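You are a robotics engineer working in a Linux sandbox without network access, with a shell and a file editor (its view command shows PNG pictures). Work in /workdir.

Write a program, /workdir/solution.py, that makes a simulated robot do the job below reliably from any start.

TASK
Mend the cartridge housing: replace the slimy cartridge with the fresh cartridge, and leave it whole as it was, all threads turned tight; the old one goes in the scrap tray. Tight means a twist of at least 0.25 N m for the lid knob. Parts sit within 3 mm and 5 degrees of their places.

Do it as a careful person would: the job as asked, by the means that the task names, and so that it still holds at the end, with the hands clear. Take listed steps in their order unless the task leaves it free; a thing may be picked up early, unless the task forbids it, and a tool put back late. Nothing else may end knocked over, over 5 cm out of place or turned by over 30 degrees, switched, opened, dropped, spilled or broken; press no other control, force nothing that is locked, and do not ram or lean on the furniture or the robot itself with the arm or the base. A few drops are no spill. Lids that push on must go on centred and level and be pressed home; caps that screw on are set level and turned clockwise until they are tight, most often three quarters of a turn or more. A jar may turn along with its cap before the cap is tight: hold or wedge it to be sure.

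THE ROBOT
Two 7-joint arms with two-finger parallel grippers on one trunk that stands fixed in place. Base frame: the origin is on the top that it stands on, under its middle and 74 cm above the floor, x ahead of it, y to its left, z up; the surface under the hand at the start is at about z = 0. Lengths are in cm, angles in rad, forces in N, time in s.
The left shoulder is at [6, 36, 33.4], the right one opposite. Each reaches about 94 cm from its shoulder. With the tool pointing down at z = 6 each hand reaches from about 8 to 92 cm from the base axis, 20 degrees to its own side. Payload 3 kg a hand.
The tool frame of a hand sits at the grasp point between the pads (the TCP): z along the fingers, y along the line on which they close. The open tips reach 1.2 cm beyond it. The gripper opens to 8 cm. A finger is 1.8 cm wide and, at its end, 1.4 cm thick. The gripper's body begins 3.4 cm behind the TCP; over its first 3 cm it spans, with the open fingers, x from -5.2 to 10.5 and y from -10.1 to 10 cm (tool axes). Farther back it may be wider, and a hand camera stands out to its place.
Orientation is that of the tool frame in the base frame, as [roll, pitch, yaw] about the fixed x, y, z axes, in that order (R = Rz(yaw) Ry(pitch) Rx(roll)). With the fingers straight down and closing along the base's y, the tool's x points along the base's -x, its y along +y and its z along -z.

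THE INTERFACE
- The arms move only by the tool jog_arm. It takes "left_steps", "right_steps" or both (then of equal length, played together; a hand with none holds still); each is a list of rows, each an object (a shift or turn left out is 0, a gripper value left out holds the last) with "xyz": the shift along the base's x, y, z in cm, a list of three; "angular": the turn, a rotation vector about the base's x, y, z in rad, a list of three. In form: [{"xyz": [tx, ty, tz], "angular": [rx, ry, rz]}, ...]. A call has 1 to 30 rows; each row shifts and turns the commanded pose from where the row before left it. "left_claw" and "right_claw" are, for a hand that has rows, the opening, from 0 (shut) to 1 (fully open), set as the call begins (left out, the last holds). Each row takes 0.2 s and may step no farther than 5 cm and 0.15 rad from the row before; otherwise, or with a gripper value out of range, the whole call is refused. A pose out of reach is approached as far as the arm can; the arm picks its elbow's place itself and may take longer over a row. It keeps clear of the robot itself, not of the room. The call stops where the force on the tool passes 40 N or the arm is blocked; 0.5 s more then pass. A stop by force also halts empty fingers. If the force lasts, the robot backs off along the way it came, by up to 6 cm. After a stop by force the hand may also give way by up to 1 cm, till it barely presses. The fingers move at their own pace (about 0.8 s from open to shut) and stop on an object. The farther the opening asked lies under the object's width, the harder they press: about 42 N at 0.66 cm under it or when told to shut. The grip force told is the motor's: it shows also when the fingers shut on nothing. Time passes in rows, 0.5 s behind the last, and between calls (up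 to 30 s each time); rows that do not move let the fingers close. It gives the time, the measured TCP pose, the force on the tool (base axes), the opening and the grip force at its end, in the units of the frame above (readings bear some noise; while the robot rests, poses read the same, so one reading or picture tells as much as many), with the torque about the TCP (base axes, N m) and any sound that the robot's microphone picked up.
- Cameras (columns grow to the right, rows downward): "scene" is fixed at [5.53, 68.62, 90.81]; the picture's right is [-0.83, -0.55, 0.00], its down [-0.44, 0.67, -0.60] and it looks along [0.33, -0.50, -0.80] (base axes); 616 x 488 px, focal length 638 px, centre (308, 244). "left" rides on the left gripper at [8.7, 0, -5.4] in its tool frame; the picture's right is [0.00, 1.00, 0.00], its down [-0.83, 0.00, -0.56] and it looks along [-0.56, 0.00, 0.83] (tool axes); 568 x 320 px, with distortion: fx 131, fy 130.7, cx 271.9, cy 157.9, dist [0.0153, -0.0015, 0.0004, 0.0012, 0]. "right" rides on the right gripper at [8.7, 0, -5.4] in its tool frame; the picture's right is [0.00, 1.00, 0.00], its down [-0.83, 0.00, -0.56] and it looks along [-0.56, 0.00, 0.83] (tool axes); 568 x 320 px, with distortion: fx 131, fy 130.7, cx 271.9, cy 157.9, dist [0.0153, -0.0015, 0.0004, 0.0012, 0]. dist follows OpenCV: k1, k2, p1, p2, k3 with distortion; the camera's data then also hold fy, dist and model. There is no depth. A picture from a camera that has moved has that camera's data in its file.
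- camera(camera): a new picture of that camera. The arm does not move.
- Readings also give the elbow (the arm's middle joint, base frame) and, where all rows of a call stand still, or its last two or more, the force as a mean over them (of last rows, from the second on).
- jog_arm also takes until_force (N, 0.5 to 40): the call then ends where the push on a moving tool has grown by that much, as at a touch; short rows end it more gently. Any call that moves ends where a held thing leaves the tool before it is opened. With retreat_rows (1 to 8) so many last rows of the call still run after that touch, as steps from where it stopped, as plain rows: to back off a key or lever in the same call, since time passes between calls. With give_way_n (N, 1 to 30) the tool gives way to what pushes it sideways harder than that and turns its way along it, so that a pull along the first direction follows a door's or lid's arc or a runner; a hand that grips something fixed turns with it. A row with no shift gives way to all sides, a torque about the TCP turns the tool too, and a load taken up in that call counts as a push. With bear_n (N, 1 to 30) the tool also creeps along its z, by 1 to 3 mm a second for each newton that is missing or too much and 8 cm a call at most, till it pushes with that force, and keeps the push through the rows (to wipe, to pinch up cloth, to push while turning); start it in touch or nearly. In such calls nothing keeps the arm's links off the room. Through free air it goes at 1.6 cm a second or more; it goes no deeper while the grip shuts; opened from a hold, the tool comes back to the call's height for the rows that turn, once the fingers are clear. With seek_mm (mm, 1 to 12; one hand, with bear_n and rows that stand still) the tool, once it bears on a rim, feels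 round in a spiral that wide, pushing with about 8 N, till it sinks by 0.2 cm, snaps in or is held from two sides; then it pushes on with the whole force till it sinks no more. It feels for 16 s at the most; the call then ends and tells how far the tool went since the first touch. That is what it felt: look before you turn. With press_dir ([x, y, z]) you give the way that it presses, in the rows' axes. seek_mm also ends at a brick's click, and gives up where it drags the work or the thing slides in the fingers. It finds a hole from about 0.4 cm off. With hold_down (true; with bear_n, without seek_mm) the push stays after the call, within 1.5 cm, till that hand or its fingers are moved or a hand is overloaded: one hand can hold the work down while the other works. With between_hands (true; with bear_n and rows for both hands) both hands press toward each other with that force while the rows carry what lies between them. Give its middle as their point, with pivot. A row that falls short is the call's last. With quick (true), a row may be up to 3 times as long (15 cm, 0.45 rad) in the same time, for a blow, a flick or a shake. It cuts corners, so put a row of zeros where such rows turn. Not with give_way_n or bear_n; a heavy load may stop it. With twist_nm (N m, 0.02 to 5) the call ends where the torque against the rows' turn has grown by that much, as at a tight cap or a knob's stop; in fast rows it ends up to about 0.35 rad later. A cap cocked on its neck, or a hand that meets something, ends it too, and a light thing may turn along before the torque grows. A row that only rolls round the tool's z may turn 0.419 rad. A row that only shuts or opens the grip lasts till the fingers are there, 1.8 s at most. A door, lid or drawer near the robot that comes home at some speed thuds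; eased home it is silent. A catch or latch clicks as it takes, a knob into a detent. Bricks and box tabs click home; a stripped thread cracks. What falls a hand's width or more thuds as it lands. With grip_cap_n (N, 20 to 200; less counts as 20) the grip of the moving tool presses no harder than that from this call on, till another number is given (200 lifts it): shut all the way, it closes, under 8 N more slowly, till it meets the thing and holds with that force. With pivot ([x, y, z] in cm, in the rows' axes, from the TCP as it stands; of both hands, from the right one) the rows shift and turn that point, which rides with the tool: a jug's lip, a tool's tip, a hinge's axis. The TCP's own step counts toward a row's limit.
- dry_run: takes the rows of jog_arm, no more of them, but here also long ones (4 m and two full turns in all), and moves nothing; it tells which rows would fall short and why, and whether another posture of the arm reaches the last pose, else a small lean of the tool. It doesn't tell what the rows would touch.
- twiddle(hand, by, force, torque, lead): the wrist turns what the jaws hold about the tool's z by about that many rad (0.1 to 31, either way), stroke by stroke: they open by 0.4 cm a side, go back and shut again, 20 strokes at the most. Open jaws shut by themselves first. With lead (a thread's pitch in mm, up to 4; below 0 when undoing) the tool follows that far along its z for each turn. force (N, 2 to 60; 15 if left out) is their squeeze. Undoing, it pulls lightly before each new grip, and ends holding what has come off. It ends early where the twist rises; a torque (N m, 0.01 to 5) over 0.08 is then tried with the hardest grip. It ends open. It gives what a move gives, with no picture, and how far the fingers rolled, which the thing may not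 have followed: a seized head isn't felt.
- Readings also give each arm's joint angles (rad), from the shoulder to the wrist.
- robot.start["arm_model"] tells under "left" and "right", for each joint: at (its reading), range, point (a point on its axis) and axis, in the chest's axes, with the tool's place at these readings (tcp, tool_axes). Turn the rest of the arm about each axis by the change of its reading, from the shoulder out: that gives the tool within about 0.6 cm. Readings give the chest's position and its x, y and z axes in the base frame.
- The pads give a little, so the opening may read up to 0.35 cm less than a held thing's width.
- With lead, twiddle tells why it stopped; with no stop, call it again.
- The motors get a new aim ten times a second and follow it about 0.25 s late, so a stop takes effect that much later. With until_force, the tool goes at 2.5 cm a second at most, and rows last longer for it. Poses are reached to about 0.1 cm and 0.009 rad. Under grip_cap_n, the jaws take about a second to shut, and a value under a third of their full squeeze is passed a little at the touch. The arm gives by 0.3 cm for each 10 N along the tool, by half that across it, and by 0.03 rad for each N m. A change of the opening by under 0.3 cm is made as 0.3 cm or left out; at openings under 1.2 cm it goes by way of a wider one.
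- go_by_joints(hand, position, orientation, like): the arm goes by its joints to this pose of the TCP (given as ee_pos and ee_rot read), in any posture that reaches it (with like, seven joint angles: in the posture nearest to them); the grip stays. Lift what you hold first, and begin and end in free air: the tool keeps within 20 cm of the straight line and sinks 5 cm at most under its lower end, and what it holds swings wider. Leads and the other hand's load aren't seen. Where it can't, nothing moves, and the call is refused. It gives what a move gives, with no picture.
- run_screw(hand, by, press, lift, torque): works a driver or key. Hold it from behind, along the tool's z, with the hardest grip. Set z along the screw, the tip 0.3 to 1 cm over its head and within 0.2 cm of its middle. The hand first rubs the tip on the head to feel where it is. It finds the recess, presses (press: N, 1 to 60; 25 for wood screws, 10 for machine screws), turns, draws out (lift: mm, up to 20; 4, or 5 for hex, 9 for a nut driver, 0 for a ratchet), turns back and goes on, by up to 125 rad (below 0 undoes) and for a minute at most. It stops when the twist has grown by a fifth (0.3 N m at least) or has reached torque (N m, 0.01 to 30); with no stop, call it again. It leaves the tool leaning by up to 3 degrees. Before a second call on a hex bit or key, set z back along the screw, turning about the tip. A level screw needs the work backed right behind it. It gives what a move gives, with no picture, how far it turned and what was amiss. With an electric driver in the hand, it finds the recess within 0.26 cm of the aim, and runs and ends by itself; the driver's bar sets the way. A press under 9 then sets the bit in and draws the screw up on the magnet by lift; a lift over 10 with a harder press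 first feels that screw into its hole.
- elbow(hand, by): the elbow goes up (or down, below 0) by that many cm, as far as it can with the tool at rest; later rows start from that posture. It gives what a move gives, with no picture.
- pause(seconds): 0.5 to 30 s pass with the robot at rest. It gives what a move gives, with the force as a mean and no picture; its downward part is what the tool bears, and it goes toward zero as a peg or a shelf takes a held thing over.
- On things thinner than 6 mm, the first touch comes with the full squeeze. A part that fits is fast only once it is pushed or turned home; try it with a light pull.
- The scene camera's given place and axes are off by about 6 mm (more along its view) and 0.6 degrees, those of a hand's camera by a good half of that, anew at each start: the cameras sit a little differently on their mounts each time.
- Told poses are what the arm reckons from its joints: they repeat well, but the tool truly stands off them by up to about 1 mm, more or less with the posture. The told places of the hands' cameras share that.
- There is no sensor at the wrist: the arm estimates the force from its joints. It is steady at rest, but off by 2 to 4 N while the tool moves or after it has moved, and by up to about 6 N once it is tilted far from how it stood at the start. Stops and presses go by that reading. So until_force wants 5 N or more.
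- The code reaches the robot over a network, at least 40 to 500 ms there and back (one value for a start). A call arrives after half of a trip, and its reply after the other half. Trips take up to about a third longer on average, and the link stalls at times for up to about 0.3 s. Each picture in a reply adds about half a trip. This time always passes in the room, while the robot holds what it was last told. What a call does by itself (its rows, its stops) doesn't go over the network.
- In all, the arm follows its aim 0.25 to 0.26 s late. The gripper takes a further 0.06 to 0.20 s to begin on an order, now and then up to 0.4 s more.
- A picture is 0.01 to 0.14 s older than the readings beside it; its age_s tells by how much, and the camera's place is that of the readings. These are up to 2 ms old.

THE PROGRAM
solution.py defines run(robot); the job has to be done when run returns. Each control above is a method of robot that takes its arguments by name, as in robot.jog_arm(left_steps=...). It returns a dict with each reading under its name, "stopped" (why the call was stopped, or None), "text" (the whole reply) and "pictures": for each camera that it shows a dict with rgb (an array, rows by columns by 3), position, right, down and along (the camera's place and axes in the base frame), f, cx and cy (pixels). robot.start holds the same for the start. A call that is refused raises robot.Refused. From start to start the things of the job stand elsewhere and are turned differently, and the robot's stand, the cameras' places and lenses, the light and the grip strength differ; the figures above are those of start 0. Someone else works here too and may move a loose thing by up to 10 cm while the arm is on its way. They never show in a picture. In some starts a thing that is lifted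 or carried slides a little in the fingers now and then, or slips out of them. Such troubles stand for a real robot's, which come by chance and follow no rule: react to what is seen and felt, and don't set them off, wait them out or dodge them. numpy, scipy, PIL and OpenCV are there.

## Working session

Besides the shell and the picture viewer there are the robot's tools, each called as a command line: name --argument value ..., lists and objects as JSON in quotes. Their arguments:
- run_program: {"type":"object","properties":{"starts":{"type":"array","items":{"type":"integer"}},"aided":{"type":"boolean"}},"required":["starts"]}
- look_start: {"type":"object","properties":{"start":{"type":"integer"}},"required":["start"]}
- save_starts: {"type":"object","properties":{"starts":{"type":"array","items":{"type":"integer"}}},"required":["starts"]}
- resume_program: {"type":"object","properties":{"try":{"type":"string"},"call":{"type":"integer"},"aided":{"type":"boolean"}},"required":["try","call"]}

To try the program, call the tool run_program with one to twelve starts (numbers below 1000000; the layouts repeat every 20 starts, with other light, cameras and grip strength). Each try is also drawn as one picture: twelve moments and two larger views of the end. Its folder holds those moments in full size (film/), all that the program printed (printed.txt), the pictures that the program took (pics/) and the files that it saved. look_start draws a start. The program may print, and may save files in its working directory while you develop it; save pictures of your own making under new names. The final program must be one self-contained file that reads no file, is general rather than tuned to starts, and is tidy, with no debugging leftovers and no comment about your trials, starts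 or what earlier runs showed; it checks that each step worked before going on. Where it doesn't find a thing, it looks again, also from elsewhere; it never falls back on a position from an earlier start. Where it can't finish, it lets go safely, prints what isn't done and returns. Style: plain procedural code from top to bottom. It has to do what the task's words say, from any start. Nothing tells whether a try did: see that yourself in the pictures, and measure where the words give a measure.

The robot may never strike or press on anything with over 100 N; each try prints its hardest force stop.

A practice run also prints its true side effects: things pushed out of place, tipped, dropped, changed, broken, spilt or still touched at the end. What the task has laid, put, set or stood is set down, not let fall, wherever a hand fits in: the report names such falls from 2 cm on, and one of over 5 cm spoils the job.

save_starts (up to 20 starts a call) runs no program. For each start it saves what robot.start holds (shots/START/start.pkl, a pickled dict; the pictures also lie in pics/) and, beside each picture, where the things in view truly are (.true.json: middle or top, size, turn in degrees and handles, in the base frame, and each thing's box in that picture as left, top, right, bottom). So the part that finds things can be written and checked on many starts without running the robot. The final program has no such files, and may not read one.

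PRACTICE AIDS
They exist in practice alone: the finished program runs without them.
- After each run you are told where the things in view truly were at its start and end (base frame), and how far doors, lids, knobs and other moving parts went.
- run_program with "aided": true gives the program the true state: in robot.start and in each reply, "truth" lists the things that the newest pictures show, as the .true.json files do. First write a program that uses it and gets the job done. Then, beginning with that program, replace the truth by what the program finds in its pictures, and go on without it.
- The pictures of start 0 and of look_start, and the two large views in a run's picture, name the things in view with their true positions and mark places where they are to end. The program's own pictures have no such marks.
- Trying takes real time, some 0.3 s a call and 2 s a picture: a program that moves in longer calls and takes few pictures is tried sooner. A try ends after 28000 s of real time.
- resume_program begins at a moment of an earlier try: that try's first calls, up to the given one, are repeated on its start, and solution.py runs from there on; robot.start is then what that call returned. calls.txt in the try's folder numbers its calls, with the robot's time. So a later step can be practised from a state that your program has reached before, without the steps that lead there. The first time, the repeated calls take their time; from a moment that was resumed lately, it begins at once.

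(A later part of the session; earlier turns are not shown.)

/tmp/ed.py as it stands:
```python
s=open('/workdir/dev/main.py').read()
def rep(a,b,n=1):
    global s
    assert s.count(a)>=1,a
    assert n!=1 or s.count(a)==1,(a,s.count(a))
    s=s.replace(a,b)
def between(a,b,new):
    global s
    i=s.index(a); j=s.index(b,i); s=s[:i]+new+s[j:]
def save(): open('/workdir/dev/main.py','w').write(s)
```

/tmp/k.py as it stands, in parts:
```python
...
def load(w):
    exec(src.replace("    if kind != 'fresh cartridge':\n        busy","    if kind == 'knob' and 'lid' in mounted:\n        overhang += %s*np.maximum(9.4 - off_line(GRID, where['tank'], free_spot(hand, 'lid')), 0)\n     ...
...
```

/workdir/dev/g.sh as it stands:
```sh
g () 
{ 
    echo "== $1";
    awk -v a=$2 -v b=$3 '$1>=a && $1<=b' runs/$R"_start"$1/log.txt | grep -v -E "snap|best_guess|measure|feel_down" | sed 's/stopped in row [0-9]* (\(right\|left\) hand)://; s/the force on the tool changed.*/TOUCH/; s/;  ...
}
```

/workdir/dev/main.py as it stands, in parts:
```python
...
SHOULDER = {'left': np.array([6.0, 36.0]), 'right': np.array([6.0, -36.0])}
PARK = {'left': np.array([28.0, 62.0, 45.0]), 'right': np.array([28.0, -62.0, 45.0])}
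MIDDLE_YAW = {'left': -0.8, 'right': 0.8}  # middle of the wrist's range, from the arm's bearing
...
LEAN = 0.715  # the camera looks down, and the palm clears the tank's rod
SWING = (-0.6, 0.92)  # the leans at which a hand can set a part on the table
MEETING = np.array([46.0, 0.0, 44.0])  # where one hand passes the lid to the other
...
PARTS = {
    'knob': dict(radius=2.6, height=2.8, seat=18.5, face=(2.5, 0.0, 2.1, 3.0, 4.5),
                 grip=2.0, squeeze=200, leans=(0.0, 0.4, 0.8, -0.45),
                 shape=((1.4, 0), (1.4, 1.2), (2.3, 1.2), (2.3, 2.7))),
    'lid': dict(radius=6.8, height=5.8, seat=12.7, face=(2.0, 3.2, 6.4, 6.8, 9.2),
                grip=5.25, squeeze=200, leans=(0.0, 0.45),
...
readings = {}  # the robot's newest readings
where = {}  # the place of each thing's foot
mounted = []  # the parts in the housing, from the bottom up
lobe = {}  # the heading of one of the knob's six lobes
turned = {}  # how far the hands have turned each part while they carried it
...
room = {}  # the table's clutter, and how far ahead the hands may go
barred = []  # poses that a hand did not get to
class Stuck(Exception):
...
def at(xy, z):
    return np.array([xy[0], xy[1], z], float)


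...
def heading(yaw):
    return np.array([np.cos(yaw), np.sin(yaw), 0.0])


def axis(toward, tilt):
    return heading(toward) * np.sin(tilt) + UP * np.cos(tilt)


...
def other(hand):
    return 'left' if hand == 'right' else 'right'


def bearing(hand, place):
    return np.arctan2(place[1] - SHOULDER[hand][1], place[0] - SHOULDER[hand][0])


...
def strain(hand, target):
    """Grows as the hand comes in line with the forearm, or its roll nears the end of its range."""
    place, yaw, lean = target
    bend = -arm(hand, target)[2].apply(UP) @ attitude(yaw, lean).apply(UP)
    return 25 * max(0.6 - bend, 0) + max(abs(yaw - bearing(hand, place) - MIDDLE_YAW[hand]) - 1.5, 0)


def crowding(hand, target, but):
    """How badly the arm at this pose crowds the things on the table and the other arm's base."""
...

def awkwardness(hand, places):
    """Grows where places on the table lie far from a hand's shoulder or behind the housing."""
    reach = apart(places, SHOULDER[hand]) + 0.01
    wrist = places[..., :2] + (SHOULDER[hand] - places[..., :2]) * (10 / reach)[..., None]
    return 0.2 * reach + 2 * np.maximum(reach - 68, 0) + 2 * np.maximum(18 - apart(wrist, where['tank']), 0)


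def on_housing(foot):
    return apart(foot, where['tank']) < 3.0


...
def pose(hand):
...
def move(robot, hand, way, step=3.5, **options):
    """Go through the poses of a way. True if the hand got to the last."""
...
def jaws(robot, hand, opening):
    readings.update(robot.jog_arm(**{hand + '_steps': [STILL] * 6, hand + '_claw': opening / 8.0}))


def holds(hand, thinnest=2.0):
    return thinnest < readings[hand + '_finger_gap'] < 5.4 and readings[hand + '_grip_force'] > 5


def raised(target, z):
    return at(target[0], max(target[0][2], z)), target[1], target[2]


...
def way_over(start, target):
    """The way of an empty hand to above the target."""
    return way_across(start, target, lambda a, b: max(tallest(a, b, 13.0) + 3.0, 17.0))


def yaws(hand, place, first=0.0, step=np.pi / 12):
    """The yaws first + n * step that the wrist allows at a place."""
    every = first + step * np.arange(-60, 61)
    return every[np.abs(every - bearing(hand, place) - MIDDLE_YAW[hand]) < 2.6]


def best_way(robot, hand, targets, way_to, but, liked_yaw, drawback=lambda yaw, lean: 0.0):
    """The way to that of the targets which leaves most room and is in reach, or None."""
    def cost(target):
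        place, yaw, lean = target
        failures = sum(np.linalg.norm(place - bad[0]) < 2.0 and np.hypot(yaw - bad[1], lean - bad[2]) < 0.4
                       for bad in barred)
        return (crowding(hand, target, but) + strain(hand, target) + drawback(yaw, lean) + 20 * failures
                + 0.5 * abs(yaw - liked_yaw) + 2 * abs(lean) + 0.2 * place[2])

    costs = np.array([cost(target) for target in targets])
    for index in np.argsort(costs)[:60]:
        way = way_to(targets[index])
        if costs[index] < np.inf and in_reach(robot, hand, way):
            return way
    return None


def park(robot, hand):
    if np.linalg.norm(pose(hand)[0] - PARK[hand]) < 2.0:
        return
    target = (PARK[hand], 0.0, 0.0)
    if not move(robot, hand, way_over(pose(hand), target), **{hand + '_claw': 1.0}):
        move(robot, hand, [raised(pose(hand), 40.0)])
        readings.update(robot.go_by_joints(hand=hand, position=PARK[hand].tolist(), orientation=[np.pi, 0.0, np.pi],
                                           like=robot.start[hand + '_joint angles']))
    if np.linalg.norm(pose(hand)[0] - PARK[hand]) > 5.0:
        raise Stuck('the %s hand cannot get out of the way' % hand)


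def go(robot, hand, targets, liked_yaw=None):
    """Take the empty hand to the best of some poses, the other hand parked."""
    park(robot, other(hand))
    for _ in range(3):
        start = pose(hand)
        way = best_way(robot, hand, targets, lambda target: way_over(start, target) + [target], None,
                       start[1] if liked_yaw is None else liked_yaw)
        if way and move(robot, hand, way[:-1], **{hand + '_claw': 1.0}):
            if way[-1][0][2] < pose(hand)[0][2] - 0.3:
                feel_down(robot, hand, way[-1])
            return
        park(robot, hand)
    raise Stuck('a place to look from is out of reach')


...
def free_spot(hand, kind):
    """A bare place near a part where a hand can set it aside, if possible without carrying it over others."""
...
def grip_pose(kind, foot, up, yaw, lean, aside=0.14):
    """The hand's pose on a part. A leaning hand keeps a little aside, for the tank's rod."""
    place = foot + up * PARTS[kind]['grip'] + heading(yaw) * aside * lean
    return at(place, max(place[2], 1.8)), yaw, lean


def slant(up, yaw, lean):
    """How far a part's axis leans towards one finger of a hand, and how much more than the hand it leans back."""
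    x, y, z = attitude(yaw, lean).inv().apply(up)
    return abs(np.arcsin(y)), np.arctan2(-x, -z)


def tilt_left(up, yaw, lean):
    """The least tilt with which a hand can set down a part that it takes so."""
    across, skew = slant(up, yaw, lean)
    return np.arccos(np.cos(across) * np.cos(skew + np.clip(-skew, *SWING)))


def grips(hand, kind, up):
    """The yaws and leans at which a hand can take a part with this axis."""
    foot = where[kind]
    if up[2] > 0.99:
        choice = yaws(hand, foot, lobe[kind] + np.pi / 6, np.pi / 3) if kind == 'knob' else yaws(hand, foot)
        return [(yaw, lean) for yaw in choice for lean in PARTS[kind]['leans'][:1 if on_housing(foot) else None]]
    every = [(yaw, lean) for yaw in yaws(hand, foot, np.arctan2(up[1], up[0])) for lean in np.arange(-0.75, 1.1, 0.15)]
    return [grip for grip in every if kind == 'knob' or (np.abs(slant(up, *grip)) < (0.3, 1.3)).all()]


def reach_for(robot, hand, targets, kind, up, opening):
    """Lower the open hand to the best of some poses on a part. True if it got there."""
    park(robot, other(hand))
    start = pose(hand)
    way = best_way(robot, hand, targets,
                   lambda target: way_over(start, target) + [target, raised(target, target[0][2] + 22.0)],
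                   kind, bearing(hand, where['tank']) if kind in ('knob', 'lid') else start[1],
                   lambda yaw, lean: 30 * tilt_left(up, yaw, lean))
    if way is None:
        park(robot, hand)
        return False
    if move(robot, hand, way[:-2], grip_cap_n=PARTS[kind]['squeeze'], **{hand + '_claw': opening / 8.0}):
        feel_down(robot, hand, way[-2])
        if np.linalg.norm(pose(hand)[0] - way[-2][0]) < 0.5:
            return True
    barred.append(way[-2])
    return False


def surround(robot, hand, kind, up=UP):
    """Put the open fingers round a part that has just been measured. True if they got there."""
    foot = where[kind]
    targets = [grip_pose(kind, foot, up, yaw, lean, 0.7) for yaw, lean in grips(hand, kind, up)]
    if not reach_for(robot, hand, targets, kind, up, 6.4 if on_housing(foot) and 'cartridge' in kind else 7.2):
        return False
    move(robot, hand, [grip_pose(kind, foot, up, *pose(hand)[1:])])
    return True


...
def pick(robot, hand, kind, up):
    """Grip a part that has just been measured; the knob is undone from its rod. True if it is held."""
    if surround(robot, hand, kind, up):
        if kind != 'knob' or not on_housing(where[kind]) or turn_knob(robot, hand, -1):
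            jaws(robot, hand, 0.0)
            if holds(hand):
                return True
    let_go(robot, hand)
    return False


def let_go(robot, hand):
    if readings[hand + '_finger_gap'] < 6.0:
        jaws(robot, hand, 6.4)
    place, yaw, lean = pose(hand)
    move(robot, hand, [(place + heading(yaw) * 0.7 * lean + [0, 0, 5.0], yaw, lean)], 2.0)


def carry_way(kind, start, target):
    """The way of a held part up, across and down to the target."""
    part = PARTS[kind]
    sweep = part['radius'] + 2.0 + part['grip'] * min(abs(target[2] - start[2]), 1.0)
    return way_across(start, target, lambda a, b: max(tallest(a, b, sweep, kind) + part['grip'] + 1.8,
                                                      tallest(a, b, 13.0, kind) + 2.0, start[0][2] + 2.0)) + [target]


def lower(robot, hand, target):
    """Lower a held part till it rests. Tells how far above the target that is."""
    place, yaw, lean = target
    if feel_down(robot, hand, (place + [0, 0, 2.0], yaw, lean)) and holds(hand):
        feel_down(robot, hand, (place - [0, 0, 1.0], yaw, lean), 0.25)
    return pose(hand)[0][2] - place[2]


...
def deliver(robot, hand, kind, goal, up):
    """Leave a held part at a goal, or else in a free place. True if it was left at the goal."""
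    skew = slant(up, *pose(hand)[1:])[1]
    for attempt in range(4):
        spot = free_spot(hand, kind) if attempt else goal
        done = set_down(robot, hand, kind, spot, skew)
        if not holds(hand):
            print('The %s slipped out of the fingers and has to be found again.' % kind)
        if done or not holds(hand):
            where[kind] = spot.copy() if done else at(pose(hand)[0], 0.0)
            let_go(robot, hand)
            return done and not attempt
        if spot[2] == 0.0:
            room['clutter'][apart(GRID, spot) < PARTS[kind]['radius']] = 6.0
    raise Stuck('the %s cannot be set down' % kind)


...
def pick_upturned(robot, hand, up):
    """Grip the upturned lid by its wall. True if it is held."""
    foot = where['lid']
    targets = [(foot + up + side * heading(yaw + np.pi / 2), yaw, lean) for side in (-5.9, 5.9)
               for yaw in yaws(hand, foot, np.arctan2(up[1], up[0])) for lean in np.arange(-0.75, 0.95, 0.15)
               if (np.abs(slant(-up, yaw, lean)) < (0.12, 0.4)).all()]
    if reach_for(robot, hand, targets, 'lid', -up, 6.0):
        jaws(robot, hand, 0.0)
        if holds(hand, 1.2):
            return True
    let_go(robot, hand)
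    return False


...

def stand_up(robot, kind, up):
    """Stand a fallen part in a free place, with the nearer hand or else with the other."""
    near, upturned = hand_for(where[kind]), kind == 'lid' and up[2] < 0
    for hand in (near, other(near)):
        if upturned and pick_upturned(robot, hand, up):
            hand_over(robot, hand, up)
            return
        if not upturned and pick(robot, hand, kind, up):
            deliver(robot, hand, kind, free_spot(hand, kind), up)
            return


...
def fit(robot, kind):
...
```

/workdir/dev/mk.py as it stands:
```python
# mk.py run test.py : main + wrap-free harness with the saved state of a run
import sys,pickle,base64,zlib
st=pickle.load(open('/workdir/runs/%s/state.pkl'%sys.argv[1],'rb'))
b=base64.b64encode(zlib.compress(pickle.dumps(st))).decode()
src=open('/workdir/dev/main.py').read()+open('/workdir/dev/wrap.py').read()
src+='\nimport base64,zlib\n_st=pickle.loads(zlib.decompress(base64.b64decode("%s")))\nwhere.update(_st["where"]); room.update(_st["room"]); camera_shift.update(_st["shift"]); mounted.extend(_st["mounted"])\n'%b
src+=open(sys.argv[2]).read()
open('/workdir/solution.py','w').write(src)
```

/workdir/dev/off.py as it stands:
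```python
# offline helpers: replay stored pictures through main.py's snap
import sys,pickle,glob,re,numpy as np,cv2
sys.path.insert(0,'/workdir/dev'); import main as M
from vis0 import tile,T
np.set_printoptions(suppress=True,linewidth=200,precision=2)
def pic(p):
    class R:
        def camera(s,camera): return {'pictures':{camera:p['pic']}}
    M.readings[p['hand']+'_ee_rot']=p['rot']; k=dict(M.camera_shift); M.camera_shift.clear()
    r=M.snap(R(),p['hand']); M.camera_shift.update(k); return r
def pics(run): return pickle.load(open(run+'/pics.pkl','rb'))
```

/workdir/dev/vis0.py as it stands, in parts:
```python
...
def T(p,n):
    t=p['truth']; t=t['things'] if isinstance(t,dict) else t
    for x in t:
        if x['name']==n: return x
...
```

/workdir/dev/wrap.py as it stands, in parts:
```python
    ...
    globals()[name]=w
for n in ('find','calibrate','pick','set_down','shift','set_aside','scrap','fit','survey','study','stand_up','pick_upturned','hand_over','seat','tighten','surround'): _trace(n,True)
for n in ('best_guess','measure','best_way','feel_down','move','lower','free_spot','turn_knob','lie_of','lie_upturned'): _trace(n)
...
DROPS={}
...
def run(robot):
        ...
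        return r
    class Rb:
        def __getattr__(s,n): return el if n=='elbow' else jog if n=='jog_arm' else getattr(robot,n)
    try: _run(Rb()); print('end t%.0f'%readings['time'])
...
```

```bash
cd /workdir; cat > /tmp/e3.py <<'EOF'
exec(open('/tmp/ed.py').read())
rep('''    return 25 * max(0.6 - bend, 0) + max(abs(yaw - bearing(hand, place) - MIDDLE_YAW[hand]) - 1.5, 0)
''','''    roll = yaw - bearing(hand, place) - MIDDLE_YAW[hand]
    return 25 * max(0.6 - bend, 0) + 100 * max(-bend, 0) + max(abs(roll) - 1.5, 0)
''')
rep('''def awkwardness(hand, places):''','''def burden(hand, target, but):
    """How unfit a pose is for a hand."""
    place, yaw, lean = target
    failures = sum(np.linalg.norm(place - bad[0]) < 2.0 and np.hypot(yaw - bad[1], lean - bad[2]) < 0.4
                   for bad in barred)
    return crowding(hand, target, but) + strain(hand, target) + 20 * failures + 2 * abs(lean) + 0.2 * place[2]


def awkwardness(hand, places):''')
between('''    def cost(target):
        place, yaw, lean = target
        failures''','''    for index in np.argsort(costs)''','''    costs = [burden(hand, target, but) + drawback(*target[1:]) + 0.5 * abs(target[1] - liked_yaw) for target in targets]
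''')
between('def park(robot, hand):','def go(robot','''def twisted(hand):
    """True if the upper arm or the forearm has rolled far round, which leaves the arm little reach."""
    return np.abs(readings[hand + '_joint angles'])[[2, 4]].max() > 1.9


def park(robot, hand):
    away = np.linalg.norm(pose(hand)[0] - PARK[hand]) > 2.0
    failed = away and not move(robot, hand, way_over(pose(hand), (PARK[hand], 0.0, 0.0)), **{hand + '_claw': 1.0})
    if failed or twisted(hand):
        move(robot, hand, [raised(pose(hand), 40.0)])
        readings.update(robot.go_by_joints(hand=hand, position=PARK[hand].tolist(), orientation=[np.pi, 0.0, np.pi],
                                           like=robot.start[hand + '_joint angles']))
    if np.linalg.norm(pose(hand)[0] - PARK[hand]) > 5.0:
        raise Stuck('the %s hand cannot get out of the way' % hand)


''')
between('def grips(hand, kind, up):','def reach_for','''def grips(hand, kind, up):
    """The poses in which a hand can take a part with this axis."""
    foot = where[kind]
    if up[2] > 0.99:
        choice = yaws(hand, foot, lobe[kind] + np.pi / 6, np.pi / 3) if kind == 'knob' else yaws(hand, foot)
        angles = [(yaw, lean) for yaw in choice for lean in PARTS[kind]['leans'][:1 if on_housing(foot) else None]]
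    else:
        angles = [(yaw, lean) for yaw in yaws(hand, foot, np.arctan2(up[1], up[0])) for lean in ANY_LEAN
                  if kind == 'knob' or (np.abs(slant(up, yaw, lean)) < (0.3, 1.3)).all()]
    return [grip_pose(kind, foot, up, yaw, lean, 0.7) for yaw, lean in angles]


def wall_grips(hand, up):
    """The poses in which a hand can take the upturned lid by its wall."""
    return [(where['lid'] + up + side * heading(yaw + np.pi / 2), yaw, lean) for side in (-5.9, 5.9)
            for yaw in yaws(hand, where['lid'], np.arctan2(up[1], up[0])) for lean in ANY_LEAN[:-1]
            if (np.abs(slant(-up, yaw, lean)) < (0.12, 0.4)).all()]


''')
rep('''SWING = (-0.6, 0.92)''','''ANY_LEAN = np.arange(-0.75, 1.1, 0.15)  # those tried on a fallen part
SWING = (-0.6, 0.92)''')
rep('''    targets = [grip_pose(kind, foot, up, yaw, lean, 0.7) for yaw, lean in grips(hand, kind, up)]
    if not reach_for(robot, hand, targets, kind, up, 6.4 if on_housing(foot) and 'cartridge' in kind else 7.2):
''','''    opening = 6.4 if on_housing(foot) and 'cartridge' in kind else 7.2
    if not reach_for(robot, hand, grips(hand, kind, up), kind, up, opening):
''')
between('''    foot = where['lid']
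    targets = [(foot + up + side''','''        jaws(robot, hand, 0.0)
        if holds(hand, 1.2)''','''    if reach_for(robot, hand, wall_grips(hand, up), 'lid', -up, 6.0):
''')
rep('''    move(robot, hand, [(place + heading(yaw) * 0.7 * lean + [0, 0, 5.0], yaw, lean)], 2.0)
''','''    move(robot, hand, [(place + heading(yaw) * 0.7 * lean + [0, 0, 5.0], yaw, lean)], 2.0)
    if twisted(hand):
        park(robot, hand)
''')
rep('''    """Leave a held part at a goal, or else in a free place. True if it was left at the goal."""
    skew = slant(up, *pose(hand)[1:])[1]
''','''    """Leave a held part at a goal, or else in a free place, or else where it was. True if it was left at the goal."""
    taken, clutter = pose(hand), room['clutter'].copy()
    skew = slant(up, *taken[1:])[1]
''')
rep('''    raise Stuck('the %s cannot be set down' % kind)
''','''    room['clutter'] = clutter
    barred.append(taken)
    if not move(robot, hand, carry_way(kind, pose(hand), taken)[:-1], 3.0) or lower(robot, hand, taken) > 1.8:
        raise Stuck('the %s cannot be set down' % kind)
    let_go(robot, hand)
    return False
''')
between('def stand_up(robot','        if upturned and pick_upturned','''def stand_up(robot, kind, up):
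    """Stand a fallen part in a free place, with the hand that takes it more easily or else with the other."""
    upturned = kind == 'lid' and up[2] < 0

    def effort(hand):
        costs = [burden(hand, target, kind) + 30 * tilt_left(-up if upturned else up, *target[1:])
                 for target in (wall_grips(hand, up) if upturned else grips(hand, kind, up))]
        return min(costs, default=np.inf) + awkwardness(hand, where[kind])

    for hand in sorted(SHOULDER, key=effort):
''')
save()
EOF
python3 /tmp/e3.py; awk 'length>120{print FILENAME": "FNR": "length}' dev/main.py
cat > /tmp/t6.py <<'EOF'
import sys; sys.path.insert(0,'/workdir/dev')
from off import *
import time
st=pickle.load(open('/workdir/runs/059_start317/state.pkl','rb')); M.where.update(st['where']); M.room.update(st['room'])
M.where['knob']=np.array([39.64,-17.75,2.26]); up=np.array([-0.9987,0.0375,0.0338])
for h in ('left','right'):
    t=time.time(); T=M.grips(h,'knob',up); c=np.array([M.burden(h,x,'knob')+30*M.tilt_left(up,*x[1:]) for x in T])
    print(h,M.awkwardness(h,M.where['knob']),time.time()-t,[(round(c[i],1),round(T[i][1],2),round(T[i][2],2),round(M.tilt_left(up,*T[i][1:]),2)) for i in np.argsort(c)[:5]])
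st=pickle.load(open('/workdir/runs/059_start321/state.pkl','rb')); M.where.update(st['where']); M.room.update(st['room'])
M.where['knob']=np.array([50.,-16,0]); M.where['lid']=np.array([55.5,-26.5,0])
for x in M.grips('right','lid',M.UP): 
    print('%.2f %.2f pick %.1f  housing %.1f'%(x[1],x[2],M.burden('right',x,'lid'),M.burden('right',(M.at(M.where['tank'],17.95),x[1]-2.09,x[2]),'lid')),end=' | ' if x[2]==0 else '\n')
EOF
python3 /tmp/t6.py | sed 's/np.float64//g'
```

```text
left 20.415576021269928 1.2143850326538086 [((16.2), (-0.04), (-0.6), (0.02)), ((17.4), (0.22), (-0.6), (0.26)), ((17.7), (0.22), (-0.45), (0.31)), ((18.4), (-0.04), (-0.45), (0.17)), ((19.7), (0.22), (-0.3), (0.41))]
right 7.656311464788978 1.1816737651824951 [((29.3), (-0.04), (-0.15), (0.47)), ((30.8), (0.22), (-0.15), (0.53)), ((31.6), (-0.3), (-0.15), (0.53)), ((32.9), (-0.04), (0.15), (0.77)), ((33.0), (-0.04), (0.3), (0.92))]
-1.57 0.00 pick 8.3  housing 8.3 | -1.57 0.45 pick 10.5  housing 11.2
-1.31 0.00 pick 8.0  housing 8.1 | -1.31 0.45 pick 6.7  housing 14.1
-1.05 0.00 pick 7.7  housing 7.8 | -1.05 0.45 pick 3.3  housing 17.0
-0.79 0.00 pick 7.5  housing 7.6 | -0.79 0.45 pick 2.2  housing 19.5
-0.52 0.00 pick 7.2  housing 7.3 | -0.52 0.45 pick 2.0  housing 21.2
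-0.26 0.00 pick 7.2  housing 7.0 | -0.26 0.45 pick 2.0  housing 15.4
0.00 0.00 pick 7.2  housing 6.8 | 0.00 0.45 pick 2.0  housing 16.4
0.26 0.00 pick 7.2  housing 6.5 | 0.26 0.45 pick 2.0  housing 20.2
0.52 0.00 pick 7.2  housing 6.2 | 0.52 0.45 pick 2.0  housing 17.7
0.79 0.00 pick 7.2  housing 6.0 | 0.79 0.45 pick 2.0  housing 14.6
1.05 0.00 pick 7.2  housing 5.7 | 1.05 0.45 pick 2.0  housing 11.2
1.31 0.00 pick 7.2  housing 5.5 | 1.31 0.45 pick 2.0  housing 7.7
1.57 0.00 pick 7.2  housing 5.2 | 1.57 0.45 pick 4.5  housing 5.7
1.83 0.00 pick 7.2  housing 4.9 | 1.83 0.45 pick 7.8  housing 5.5
2.09 0.00 pick 7.2  housing 4.7 | 2.09 0.45 pick 11.3  housing 5.2
2.36 0.00 pick 7.2  housing 4.5 | 2.36 0.45 pick 14.5  housing 5.0
2.62 0.00 pick 7.3  housing 4.5 | 2.62 0.45 pick 17.6  housing 5.0
2.88 0.00 pick 7.6  housing 4.5 | 2.88 0.45 pick 28.3  housing 5.0
3.14 0.00 pick 7.9  housing 4.5 | 3.14 0.45 pick 52.3  housing 5.0
3.40 0.00 pick 8.1  housing 4.5 | 3.40 0.45 pick 62.0  housing 5.0
```

```bash
cd /workdir; cat > /tmp/e4.py <<'EOF'
exec(open('/tmp/ed.py').read())
rep('''    start = pose(hand)
    way = best_way(robot, hand, targets,
                   lambda target: way_over(start, target) + [target, raised(target, target[0][2] + 22.0)],
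                   kind, bearing(hand, where['tank']) if kind in ('knob', 'lid') else start[1],
                   lambda yaw, lean: 30 * tilt_left(up, yaw, lean))
''','''    start, to_tank = pose(hand), bearing(hand, where['tank'])
    liked_yaw = {'knob': to_tank, 'lid': to_tank + turned.get('lid', 0.0)}.get(kind, start[1])
    way = best_way(robot, hand, targets,
                   lambda target: way_over(start, target) + [target, raised(target, target[0][2] + 22.0)],
                   kind, liked_yaw, lambda yaw, lean: 30 * tilt_left(up, yaw, lean))
''')
save()
EOF
python3 /tmp/e4.py
sed -i "s/for n in ('find','calibrate',/for n in ('deliver','find','calibrate',/; s/^    class Rb:/    _gbj=robot.go_by_joints\n    def gbj(**k):\n        j=readings[k['hand']+'_joint angles']; r=_gbj(**k); print('t%.0f by joints'%r['time'],k['hand'],j,r[k['hand']+'_joint angles'],r['stopped']); return r\n    class Rb:/; s/return el if n=='elbow' else/return gbj if n=='go_by_joints' else el if n=='elbow' else/" dev/wrap.py
cat > /tmp/t1.py <<'EOF'

def _run(robot):
    readings.update(robot.start)
    robot.start['right_joint angles']=[0.529, 0.201, 0.075, 1.611, -0.016, 1.328, 0.606]
    robot.start['left_joint angles']=[0.031, -0.62, -0.075, 2.409, -0.045, 1.351, -0.019]
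    mounted[:]=['fresh cartridge','lid']
    where['knob']=np.array([39.64,-17.75,2.26]); up=np.array([-0.9987,0.0375,0.0338])
    if holds('right'): print(deliver(robot,'right','knob',free_spot('right','knob'),up))
    else: where['knob']=np.array([38.1,-17.7,0.])
    fit(robot,'knob'); park(robot,'left'); park(robot,'right'); print('fitted')
EOF
python3 dev/mk.py 059_start317 /tmp/t1.py
```

```text
(no output)
```

resume_program --try "058_start317" --call 247 --aided true

```text
start 317: the program ran to its end; ended at 1049 s after 175 calls; force stops 0; side effects: none; picture: runs/062_start317/film.png
truly, at the start (base frame, cm): fresh cartridge middle [29.0, -24.5, 6.3], turned -56.0 degrees; housing lid middle [35.0, 5.0, 15.6], turned -90.0 degrees; lid knob middle [35.0, 5.0, 19.9], turned -90.0 degrees; scrap top [33.8, 29.5, 0.4], turned -73.0 degrees; leaflet middle [60.7, 26.7, 13.3], turned -81.0 degrees; scrap tray middle [33.8, 29.5, 1.5], turned -73.0 degrees
truly, at the end (base frame, cm): housing lid middle [34.9, 5.0, 15.6], turned -83.0 degrees; lid knob middle [34.9, 4.9, 19.9], turned 54.0 degrees; slimy cartridge middle [34.1, 29.5, 6.7], turned -120.0 degrees
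t686 set_down knob failed, holds True, at [37.51, -17.63, 2.37], 22.6 from the housing
t686 set_down knob failed, holds True, at [37.51, -17.63, 2.37], 22.6 from the housing
t686 set_down knob failed, holds True, at [37.51, -17.63, 2.37], 22.6 from the housing
t686 set_down knob failed, holds True, at [37.51, -17.63, 2.37], 22.6 from the housing
False
t778 study knob tilt 86 true (90, [38.1, -17.6, 2.2])
t838 by joints right [-2.852, 1.07, 2.424, 2.354, -0.62, 1.7, -0.201] [-0.098, -0.843, -0.536, 2.384, -0.389, 1.531, -0.456] None
fitted
end t1049
```

resume_program --try "058_start317" --call 227 --aided true

```text
start 317: the program ran to its end; ended at 953 s after 87 calls; force stops 0; side effects: none; picture: runs/063_start317/film.png
truly, at the start (base frame, cm): fresh cartridge middle [29.0, -24.5, 6.3], turned -56.0 degrees; housing lid middle [35.0, 5.0, 15.6], turned -90.0 degrees; lid knob middle [35.0, 5.0, 19.9], turned -90.0 degrees; scrap top [33.8, 29.5, 0.4], turned -73.0 degrees; leaflet middle [60.7, 26.7, 13.3], turned -81.0 degrees; scrap tray middle [33.8, 29.5, 1.5], turned -73.0 degrees
truly, at the end (base frame, cm): housing lid middle [34.9, 5.0, 15.6], turned -83.0 degrees; lid knob middle [34.9, 5.0, 19.9], turned 52.0 degrees; slimy cartridge middle [34.1, 29.5, 6.7], turned -120.0 degrees
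t676 study knob tilt 86 true (90, [38.1, -17.6, 2.2])
fitted
end t953
```

```bash
cd /workdir; . dev/g.sh; R=062; g 317 686 850 | grep -v -E "unreach|\.\.\." | cut -c1-260 | head -50; R=063; g 317 676 780 | grep -v -E "unreach|\.\.\." | cut -c1-260 | head -30
```

```text
== 317
 701.8   ELBOW {'hand': 'right', 'by': 30} [-16.7, -12.71, 36.5] ([37.5, -17.67, 7.95],-0.09,-0.59)
 705.3     ELBOW {'hand': 'right', 'by': 30} [-16.3, -12.08, 33.59] ([37.53, -17.63, 4.41],-0.09,-0.60)
 709.3    move  right (([37.51, -17.63, 1.37],-0.09,-0.60)) 0.25 -> False at ([37.55, -17.58, 2.35],-0.08,-0.60) j56 [2.267, 0.627] gap 4.99 F [-1.0, 0.0, -0.4]  TOUCH
 710.5    move  right (([37.51, -17.63, 1.37],-0.09,-0.60)) 0.25 -> False at ([37.54, -17.57, 2.35],-0.08,-0.60) j56 [2.267, 0.627] gap 4.99 F [-1.7, -0.7, 0.2]  TOUCH
 710.5  lower  right ([37.51, -17.63, 2.37],-0.09,-0.60) -> -0.02 at ([37.54, -17.57, 2.35],-0.08,-0.60) j56 [2.267, 0.627] gap 4.99 F [-1.7, -0.7, 0.2]  TOUCH
 714.2   ELBOW {'hand': 'right', 'by': 30} [-16.9, -12.9, 36.2] ([37.14, -17.58, 7.38],-0.09,-0.60)
 720.6 deliver -> False 
 720.6 > fit  knob
 720.6  > seat  knob
 720.6   > find  lid right
 720.6    best_way  right  None 0.00 -> (([28.01, -61.97, 44.9],0.00,0.00),([38.06, 5.62, 30.0],0.26,0.71),([38.06, 5.62, 26.22],0.26,0.71)) 
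 726.5     ELBOW {'hand': 'right', 'by': 30} [10.91, -12.58, 55.71] ([37.99, 5.66, 30.12],0.26,0.72)
 730.6   find -> True where [35.01, 4.98, 12.7] err [0.11, -0.12, 0.0] tilt 0
 730.6   > find  knob None
 730.6    best_way  right  None 0.26 -> (([38.03, 5.65, 26.23],0.26,0.72),([42.57, -16.97, 22.7],0.26,0.71),([42.57, -16.97, 10.02],0.26,0.71)) 
 740.3    best_way  right  None 0.26 -> (([42.55, -16.93, 17.0],0.26,0.72),([40.68, -16.97, 17.0],0.26,0.71),([40.68, -16.97, 10.02],0.26,0.71)) 
 746.6    best_way  right  None 0.26 -> (([40.68, -16.96, 17.0],0.26,0.71),([40.68, -16.97, 17.0],0.26,0.71),([40.68, -16.97, 10.02],0.26,0.71)) 
 753.2   find -> False where [37.75, -17.75, 0.0] err [-0.35, -0.15, 0.0] tilt 90
 753.2   > study  right knob
 753.2    best_way  right  None 0.12 -> (([40.67, -17.02, 17.0],0.26,0.71),([44.76, -28.0, 17.0],0.00,0.71),([44.76, -28.0, 10.02],0.00,0.71)) 
 760.2    best_way  right  None 1.32 -> (([44.72, -28.0, 17.0],-0.00,0.72),([49.9, -10.74, 17.0],0.52,0.71),([49.9, -10.74, 10.02],0.52,0.71)) 
 767.9    best_way  right  None 2.52 -> (([49.85, -10.76, 21.5],0.53,0.71),([26.03, -13.63, 21.5],1.83,0.71),([26.03, -13.63, 10.02],1.83,0.71)) 
 778.5    lie_of (pic,pic,pic) knob [37.75, -17.75, 0.0] -> ([39.61, -17.84, 2.22],[-0.99, 0.08, 0.07]) 
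 778.5   study -> [-0.99, 0.08, 0.07] foot [39.61, -17.84, 2.22] tilt 86 centre err [0.12, -0.13, 0.12] true tilt 90
 778.5   > stand_up  knob [-0.99, 0.08, 0.07]
 778.5    > pick  right knob [-0.99, 0.08, 0.07]
 778.5     > surround  right knob [-0.99, 0.08, 0.07]
 778.5      best_way  right  knob 0.95  -> (([25.98, -13.65, 17.0],1.83,0.72),([37.52, -17.68, 17.0],-0.08,-0.15),([37.52, -17.68, 2.36],-0.08,-0.15),([37.52, -17.68, 24.36],-0.08,-0.15)) 
 806.1     surround -> True at ([37.56, -17.71, 2.41],-0.08,-0.16) j56 [-0.195, -0.157] gap 7.19 F [-1.5, -1.1, 0.4]  
 808.4    pick -> True at ([37.56, -17.71, 2.41],-0.08,-0.16) j56 [-0.195, -0.157] gap 4.97 F [-1.4, -1.0, 0.4]  
 808.4    free_spot right knob -> [39.5, -17.75, 0.0] 
 808.4    > deliver  right knob [39.5, -17.75, 0.0] [-0.99, 0.08, 0.07]
 808.4     > set_down  right knob [39.5, -17.75, 0.0] -1.34
 808.4      best_way  right  knob -0.08  -> (([37.56, -17.71, 8.0],-0.08,-0.16),([39.38, -17.74, 8.0],-0.08,0.92),([39.38, -17.74, 2.4],-0.08,0.92)) 
 817.7        move  right (([39.38, -17.74, 1.4],-0.08,0.92)) 0.25 -> False at ([39.46, -17.8, 2.51],-0.08,0.92) j56 [0.696, 1.475] gap 4.97 F [1.6, -1.4, 2.3]  TOUCH
 818.9        move  right (([39.38, -17.74, 1.4],-0.08,0.92)) 0.25 -> False at ([39.43, -17.78, 2.51],-0.08,0.93) j56 [0.702, 1.48] gap 4.97 F [-0.1, -1.5, 1.7]  TOUCH
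 818.9      lower  right ([39.38, -17.74, 2.4],-0.08,0.92) -> 0.11 at ([39.43, -17.78, 2.51],-0.08,0.93) j56 [0.702, 1.48] gap 4.97 F [-0.1, -1.5, 1.7]  TOUCH
 818.9     set_down -> True at ([39.43, -17.78, 2.51],-0.08,0.93) j56 [0.702, 1.48] gap 4.97 F [-0.1, -1.5, 1.7]  TOUCH
 828.1      ELBOW {'hand': 'right', 'by': 30} [-14.81, -57.4, 46.62] ([27.99, -62.05, 44.93],0.00,0.00)
 830.7      ELBOW {'hand': 'right', 'by': 30} [-16.2, -49.01, 53.49] ([28.01, -62.05, 44.92],0.00,-0.00)
 838.0    deliver -> True 
 838.0   stand_up -> None 
 838.0   > find  knob None
 838.0    best_way  right  None 0.00 -> (([28.03, -62.02, 44.95],0.00,-0.00),([42.53, -17.75, 30.0],0.00,0.71),([42.53, -17.75, 10.02],0.00,0.71)) 
== 317
 676.0    lie_of (pic,pic,pic) knob [37.75, -17.75, 0.0] -> ([39.62, -17.8, 2.22],[-1.0, 0.05, 0.07]) 
 676.0   study -> [-1.0, 0.05, 0.07] foot [39.62, -17.8, 2.22] tilt 86 centre err [0.12, -0.14, 0.11] true tilt 90
 676.0   > stand_up  knob [-1.0, 0.05, 0.07]
 676.0    > pick  left knob [-1.0, 0.05, 0.07]
 676.0     > surround  left knob [-1.0, 0.05, 0.07]
 694.1       ELBOW {'hand': 'right', 'by': 30} [-13.2, -38.3, 59.7] ([27.96, -62.08, 44.95],-0.00,0.00)
 695.5      best_way  left  knob -0.82  -> (([28.0, 61.99, 45.06],-0.00,-0.00),([37.2, -17.69, 22.7],-0.05,-0.60),([37.2, -17.69, 2.35],-0.05,-0.60),([37.2, -17.69, 24.35],-0.05,-0.60)) 
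 703.1       ELBOW {'hand': 'left', 'by': 30} [-4.49, 13.6, 54.78] ([37.07, -17.7, 22.7],-0.05,-0.60)
 714.4        ELBOW {'hand': 'left', 'by': 30} [4.99, 7.21, 48.9] ([37.04, -17.73, 2.36],-0.05,-0.60)
 717.2     surround -> True at ([37.45, -17.71, 2.44],-0.05,-0.60) j56 [-0.997, 0.335] gap 7.19 F [0.2, 0.1, -0.8]  
 719.5    pick -> True at ([37.44, -17.73, 2.44],-0.05,-0.59) j56 [-0.984, 0.342] gap 5.02 F [-0.2, -0.7, -1.1]  
 719.5    free_spot left knob -> [38.75, -21.75, 0.0] 
 719.5    > deliver  left knob [38.75, -21.75, 0.0] [-1.0, 0.05, 0.07]
 719.5     > set_down  left knob [38.75, -21.75, 0.0] -0.91
 719.5      best_way  left  knob -0.05  -> (([37.44, -17.73, 8.0],-0.05,-0.59),([38.88, -21.76, 8.0],-0.05,0.91),([38.88, -21.76, 2.0],-0.05,0.91)) 
 730.0        move  left (([38.88, -21.76, 1.0],-0.05,0.91)) 0.25 -> False at ([38.91, -21.79, 2.24],-0.05,0.91) j56 [1.194, 1.904] gap 5.02 F [-0.5, 0.4, -1.1]  TOUCH
 731.3        move  left (([38.88, -21.76, 1.0],-0.05,0.91)) 0.25 -> False at ([38.95, -21.78, 2.24],-0.06,0.91) j56 [1.196, 1.904] gap 5.02 F [-0.2, 1.4, -0.9]  TOUCH
 731.3      lower  left ([38.88, -21.76, 2.0],-0.05,0.91) -> 0.24 at ([38.95, -21.78, 2.24],-0.06,0.91) j56 [1.196, 1.904] gap 5.02 F [-0.2, 1.4, -0.9]  TOUCH
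 731.3     set_down -> True at ([38.95, -21.78, 2.24],-0.06,0.91) j56 [1.196, 1.904] gap 5.02 F [-0.2, 1.4, -0.9]  TOUCH
 743.0    deliver -> True 
 743.0   stand_up -> None 
 743.0   > find  knob None
 743.0    best_way  right  None -0.00 -> (([27.97, -62.05, 44.94],-0.00,0.00),([41.78, -21.75, 30.0],0.00,0.71),([41.78, -21.75, 10.02],0.00,0.71)) 
 756.5   find -> True where [38.93, -21.89, 0.0] err [0.03, -0.09, 0.0] tilt 0
 756.5   > shift  right knob [35.03, 4.96, 19.0]
 756.5    > pick  right knob [0.0, 0.0, 1.0]
 756.5     > surround  right knob [0.0, 0.0, 1.0]
 756.5      best_way  right  knob 0.95  -> (([41.71, -21.79, 17.0],0.00,0.72),([39.18, -21.77, 17.0],0.46,0.40),([39.18, -21.77, 2.0],0.46,0.40),([39.18, -21.77, 24.0],0.46,0.40)) 
 768.5     surround -> True at ([38.99, -21.78, 1.99],0.46,0.40) j56 [-0.281, 0.653] gap 7.19 F [-0.1, -0.4, 1.5]  
```

```bash
cd /workdir; cp dev/main.py dev/main_v12.py; cat > dev/drops.py <<'EOF'

# ---- drops
DROPS.update({('knob',False):1,('knob',True):2,('fresh cartridge',True):1})
DROP_AT={'knob':(1,22),'lid':(1.0,25.0),'old cartridge':(2,25),'fresh cartridge':(2,25)}
EOF
cat dev/main.py dev/wrap.py dev/drops.py > solution.py
```

```text
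(no output)
```

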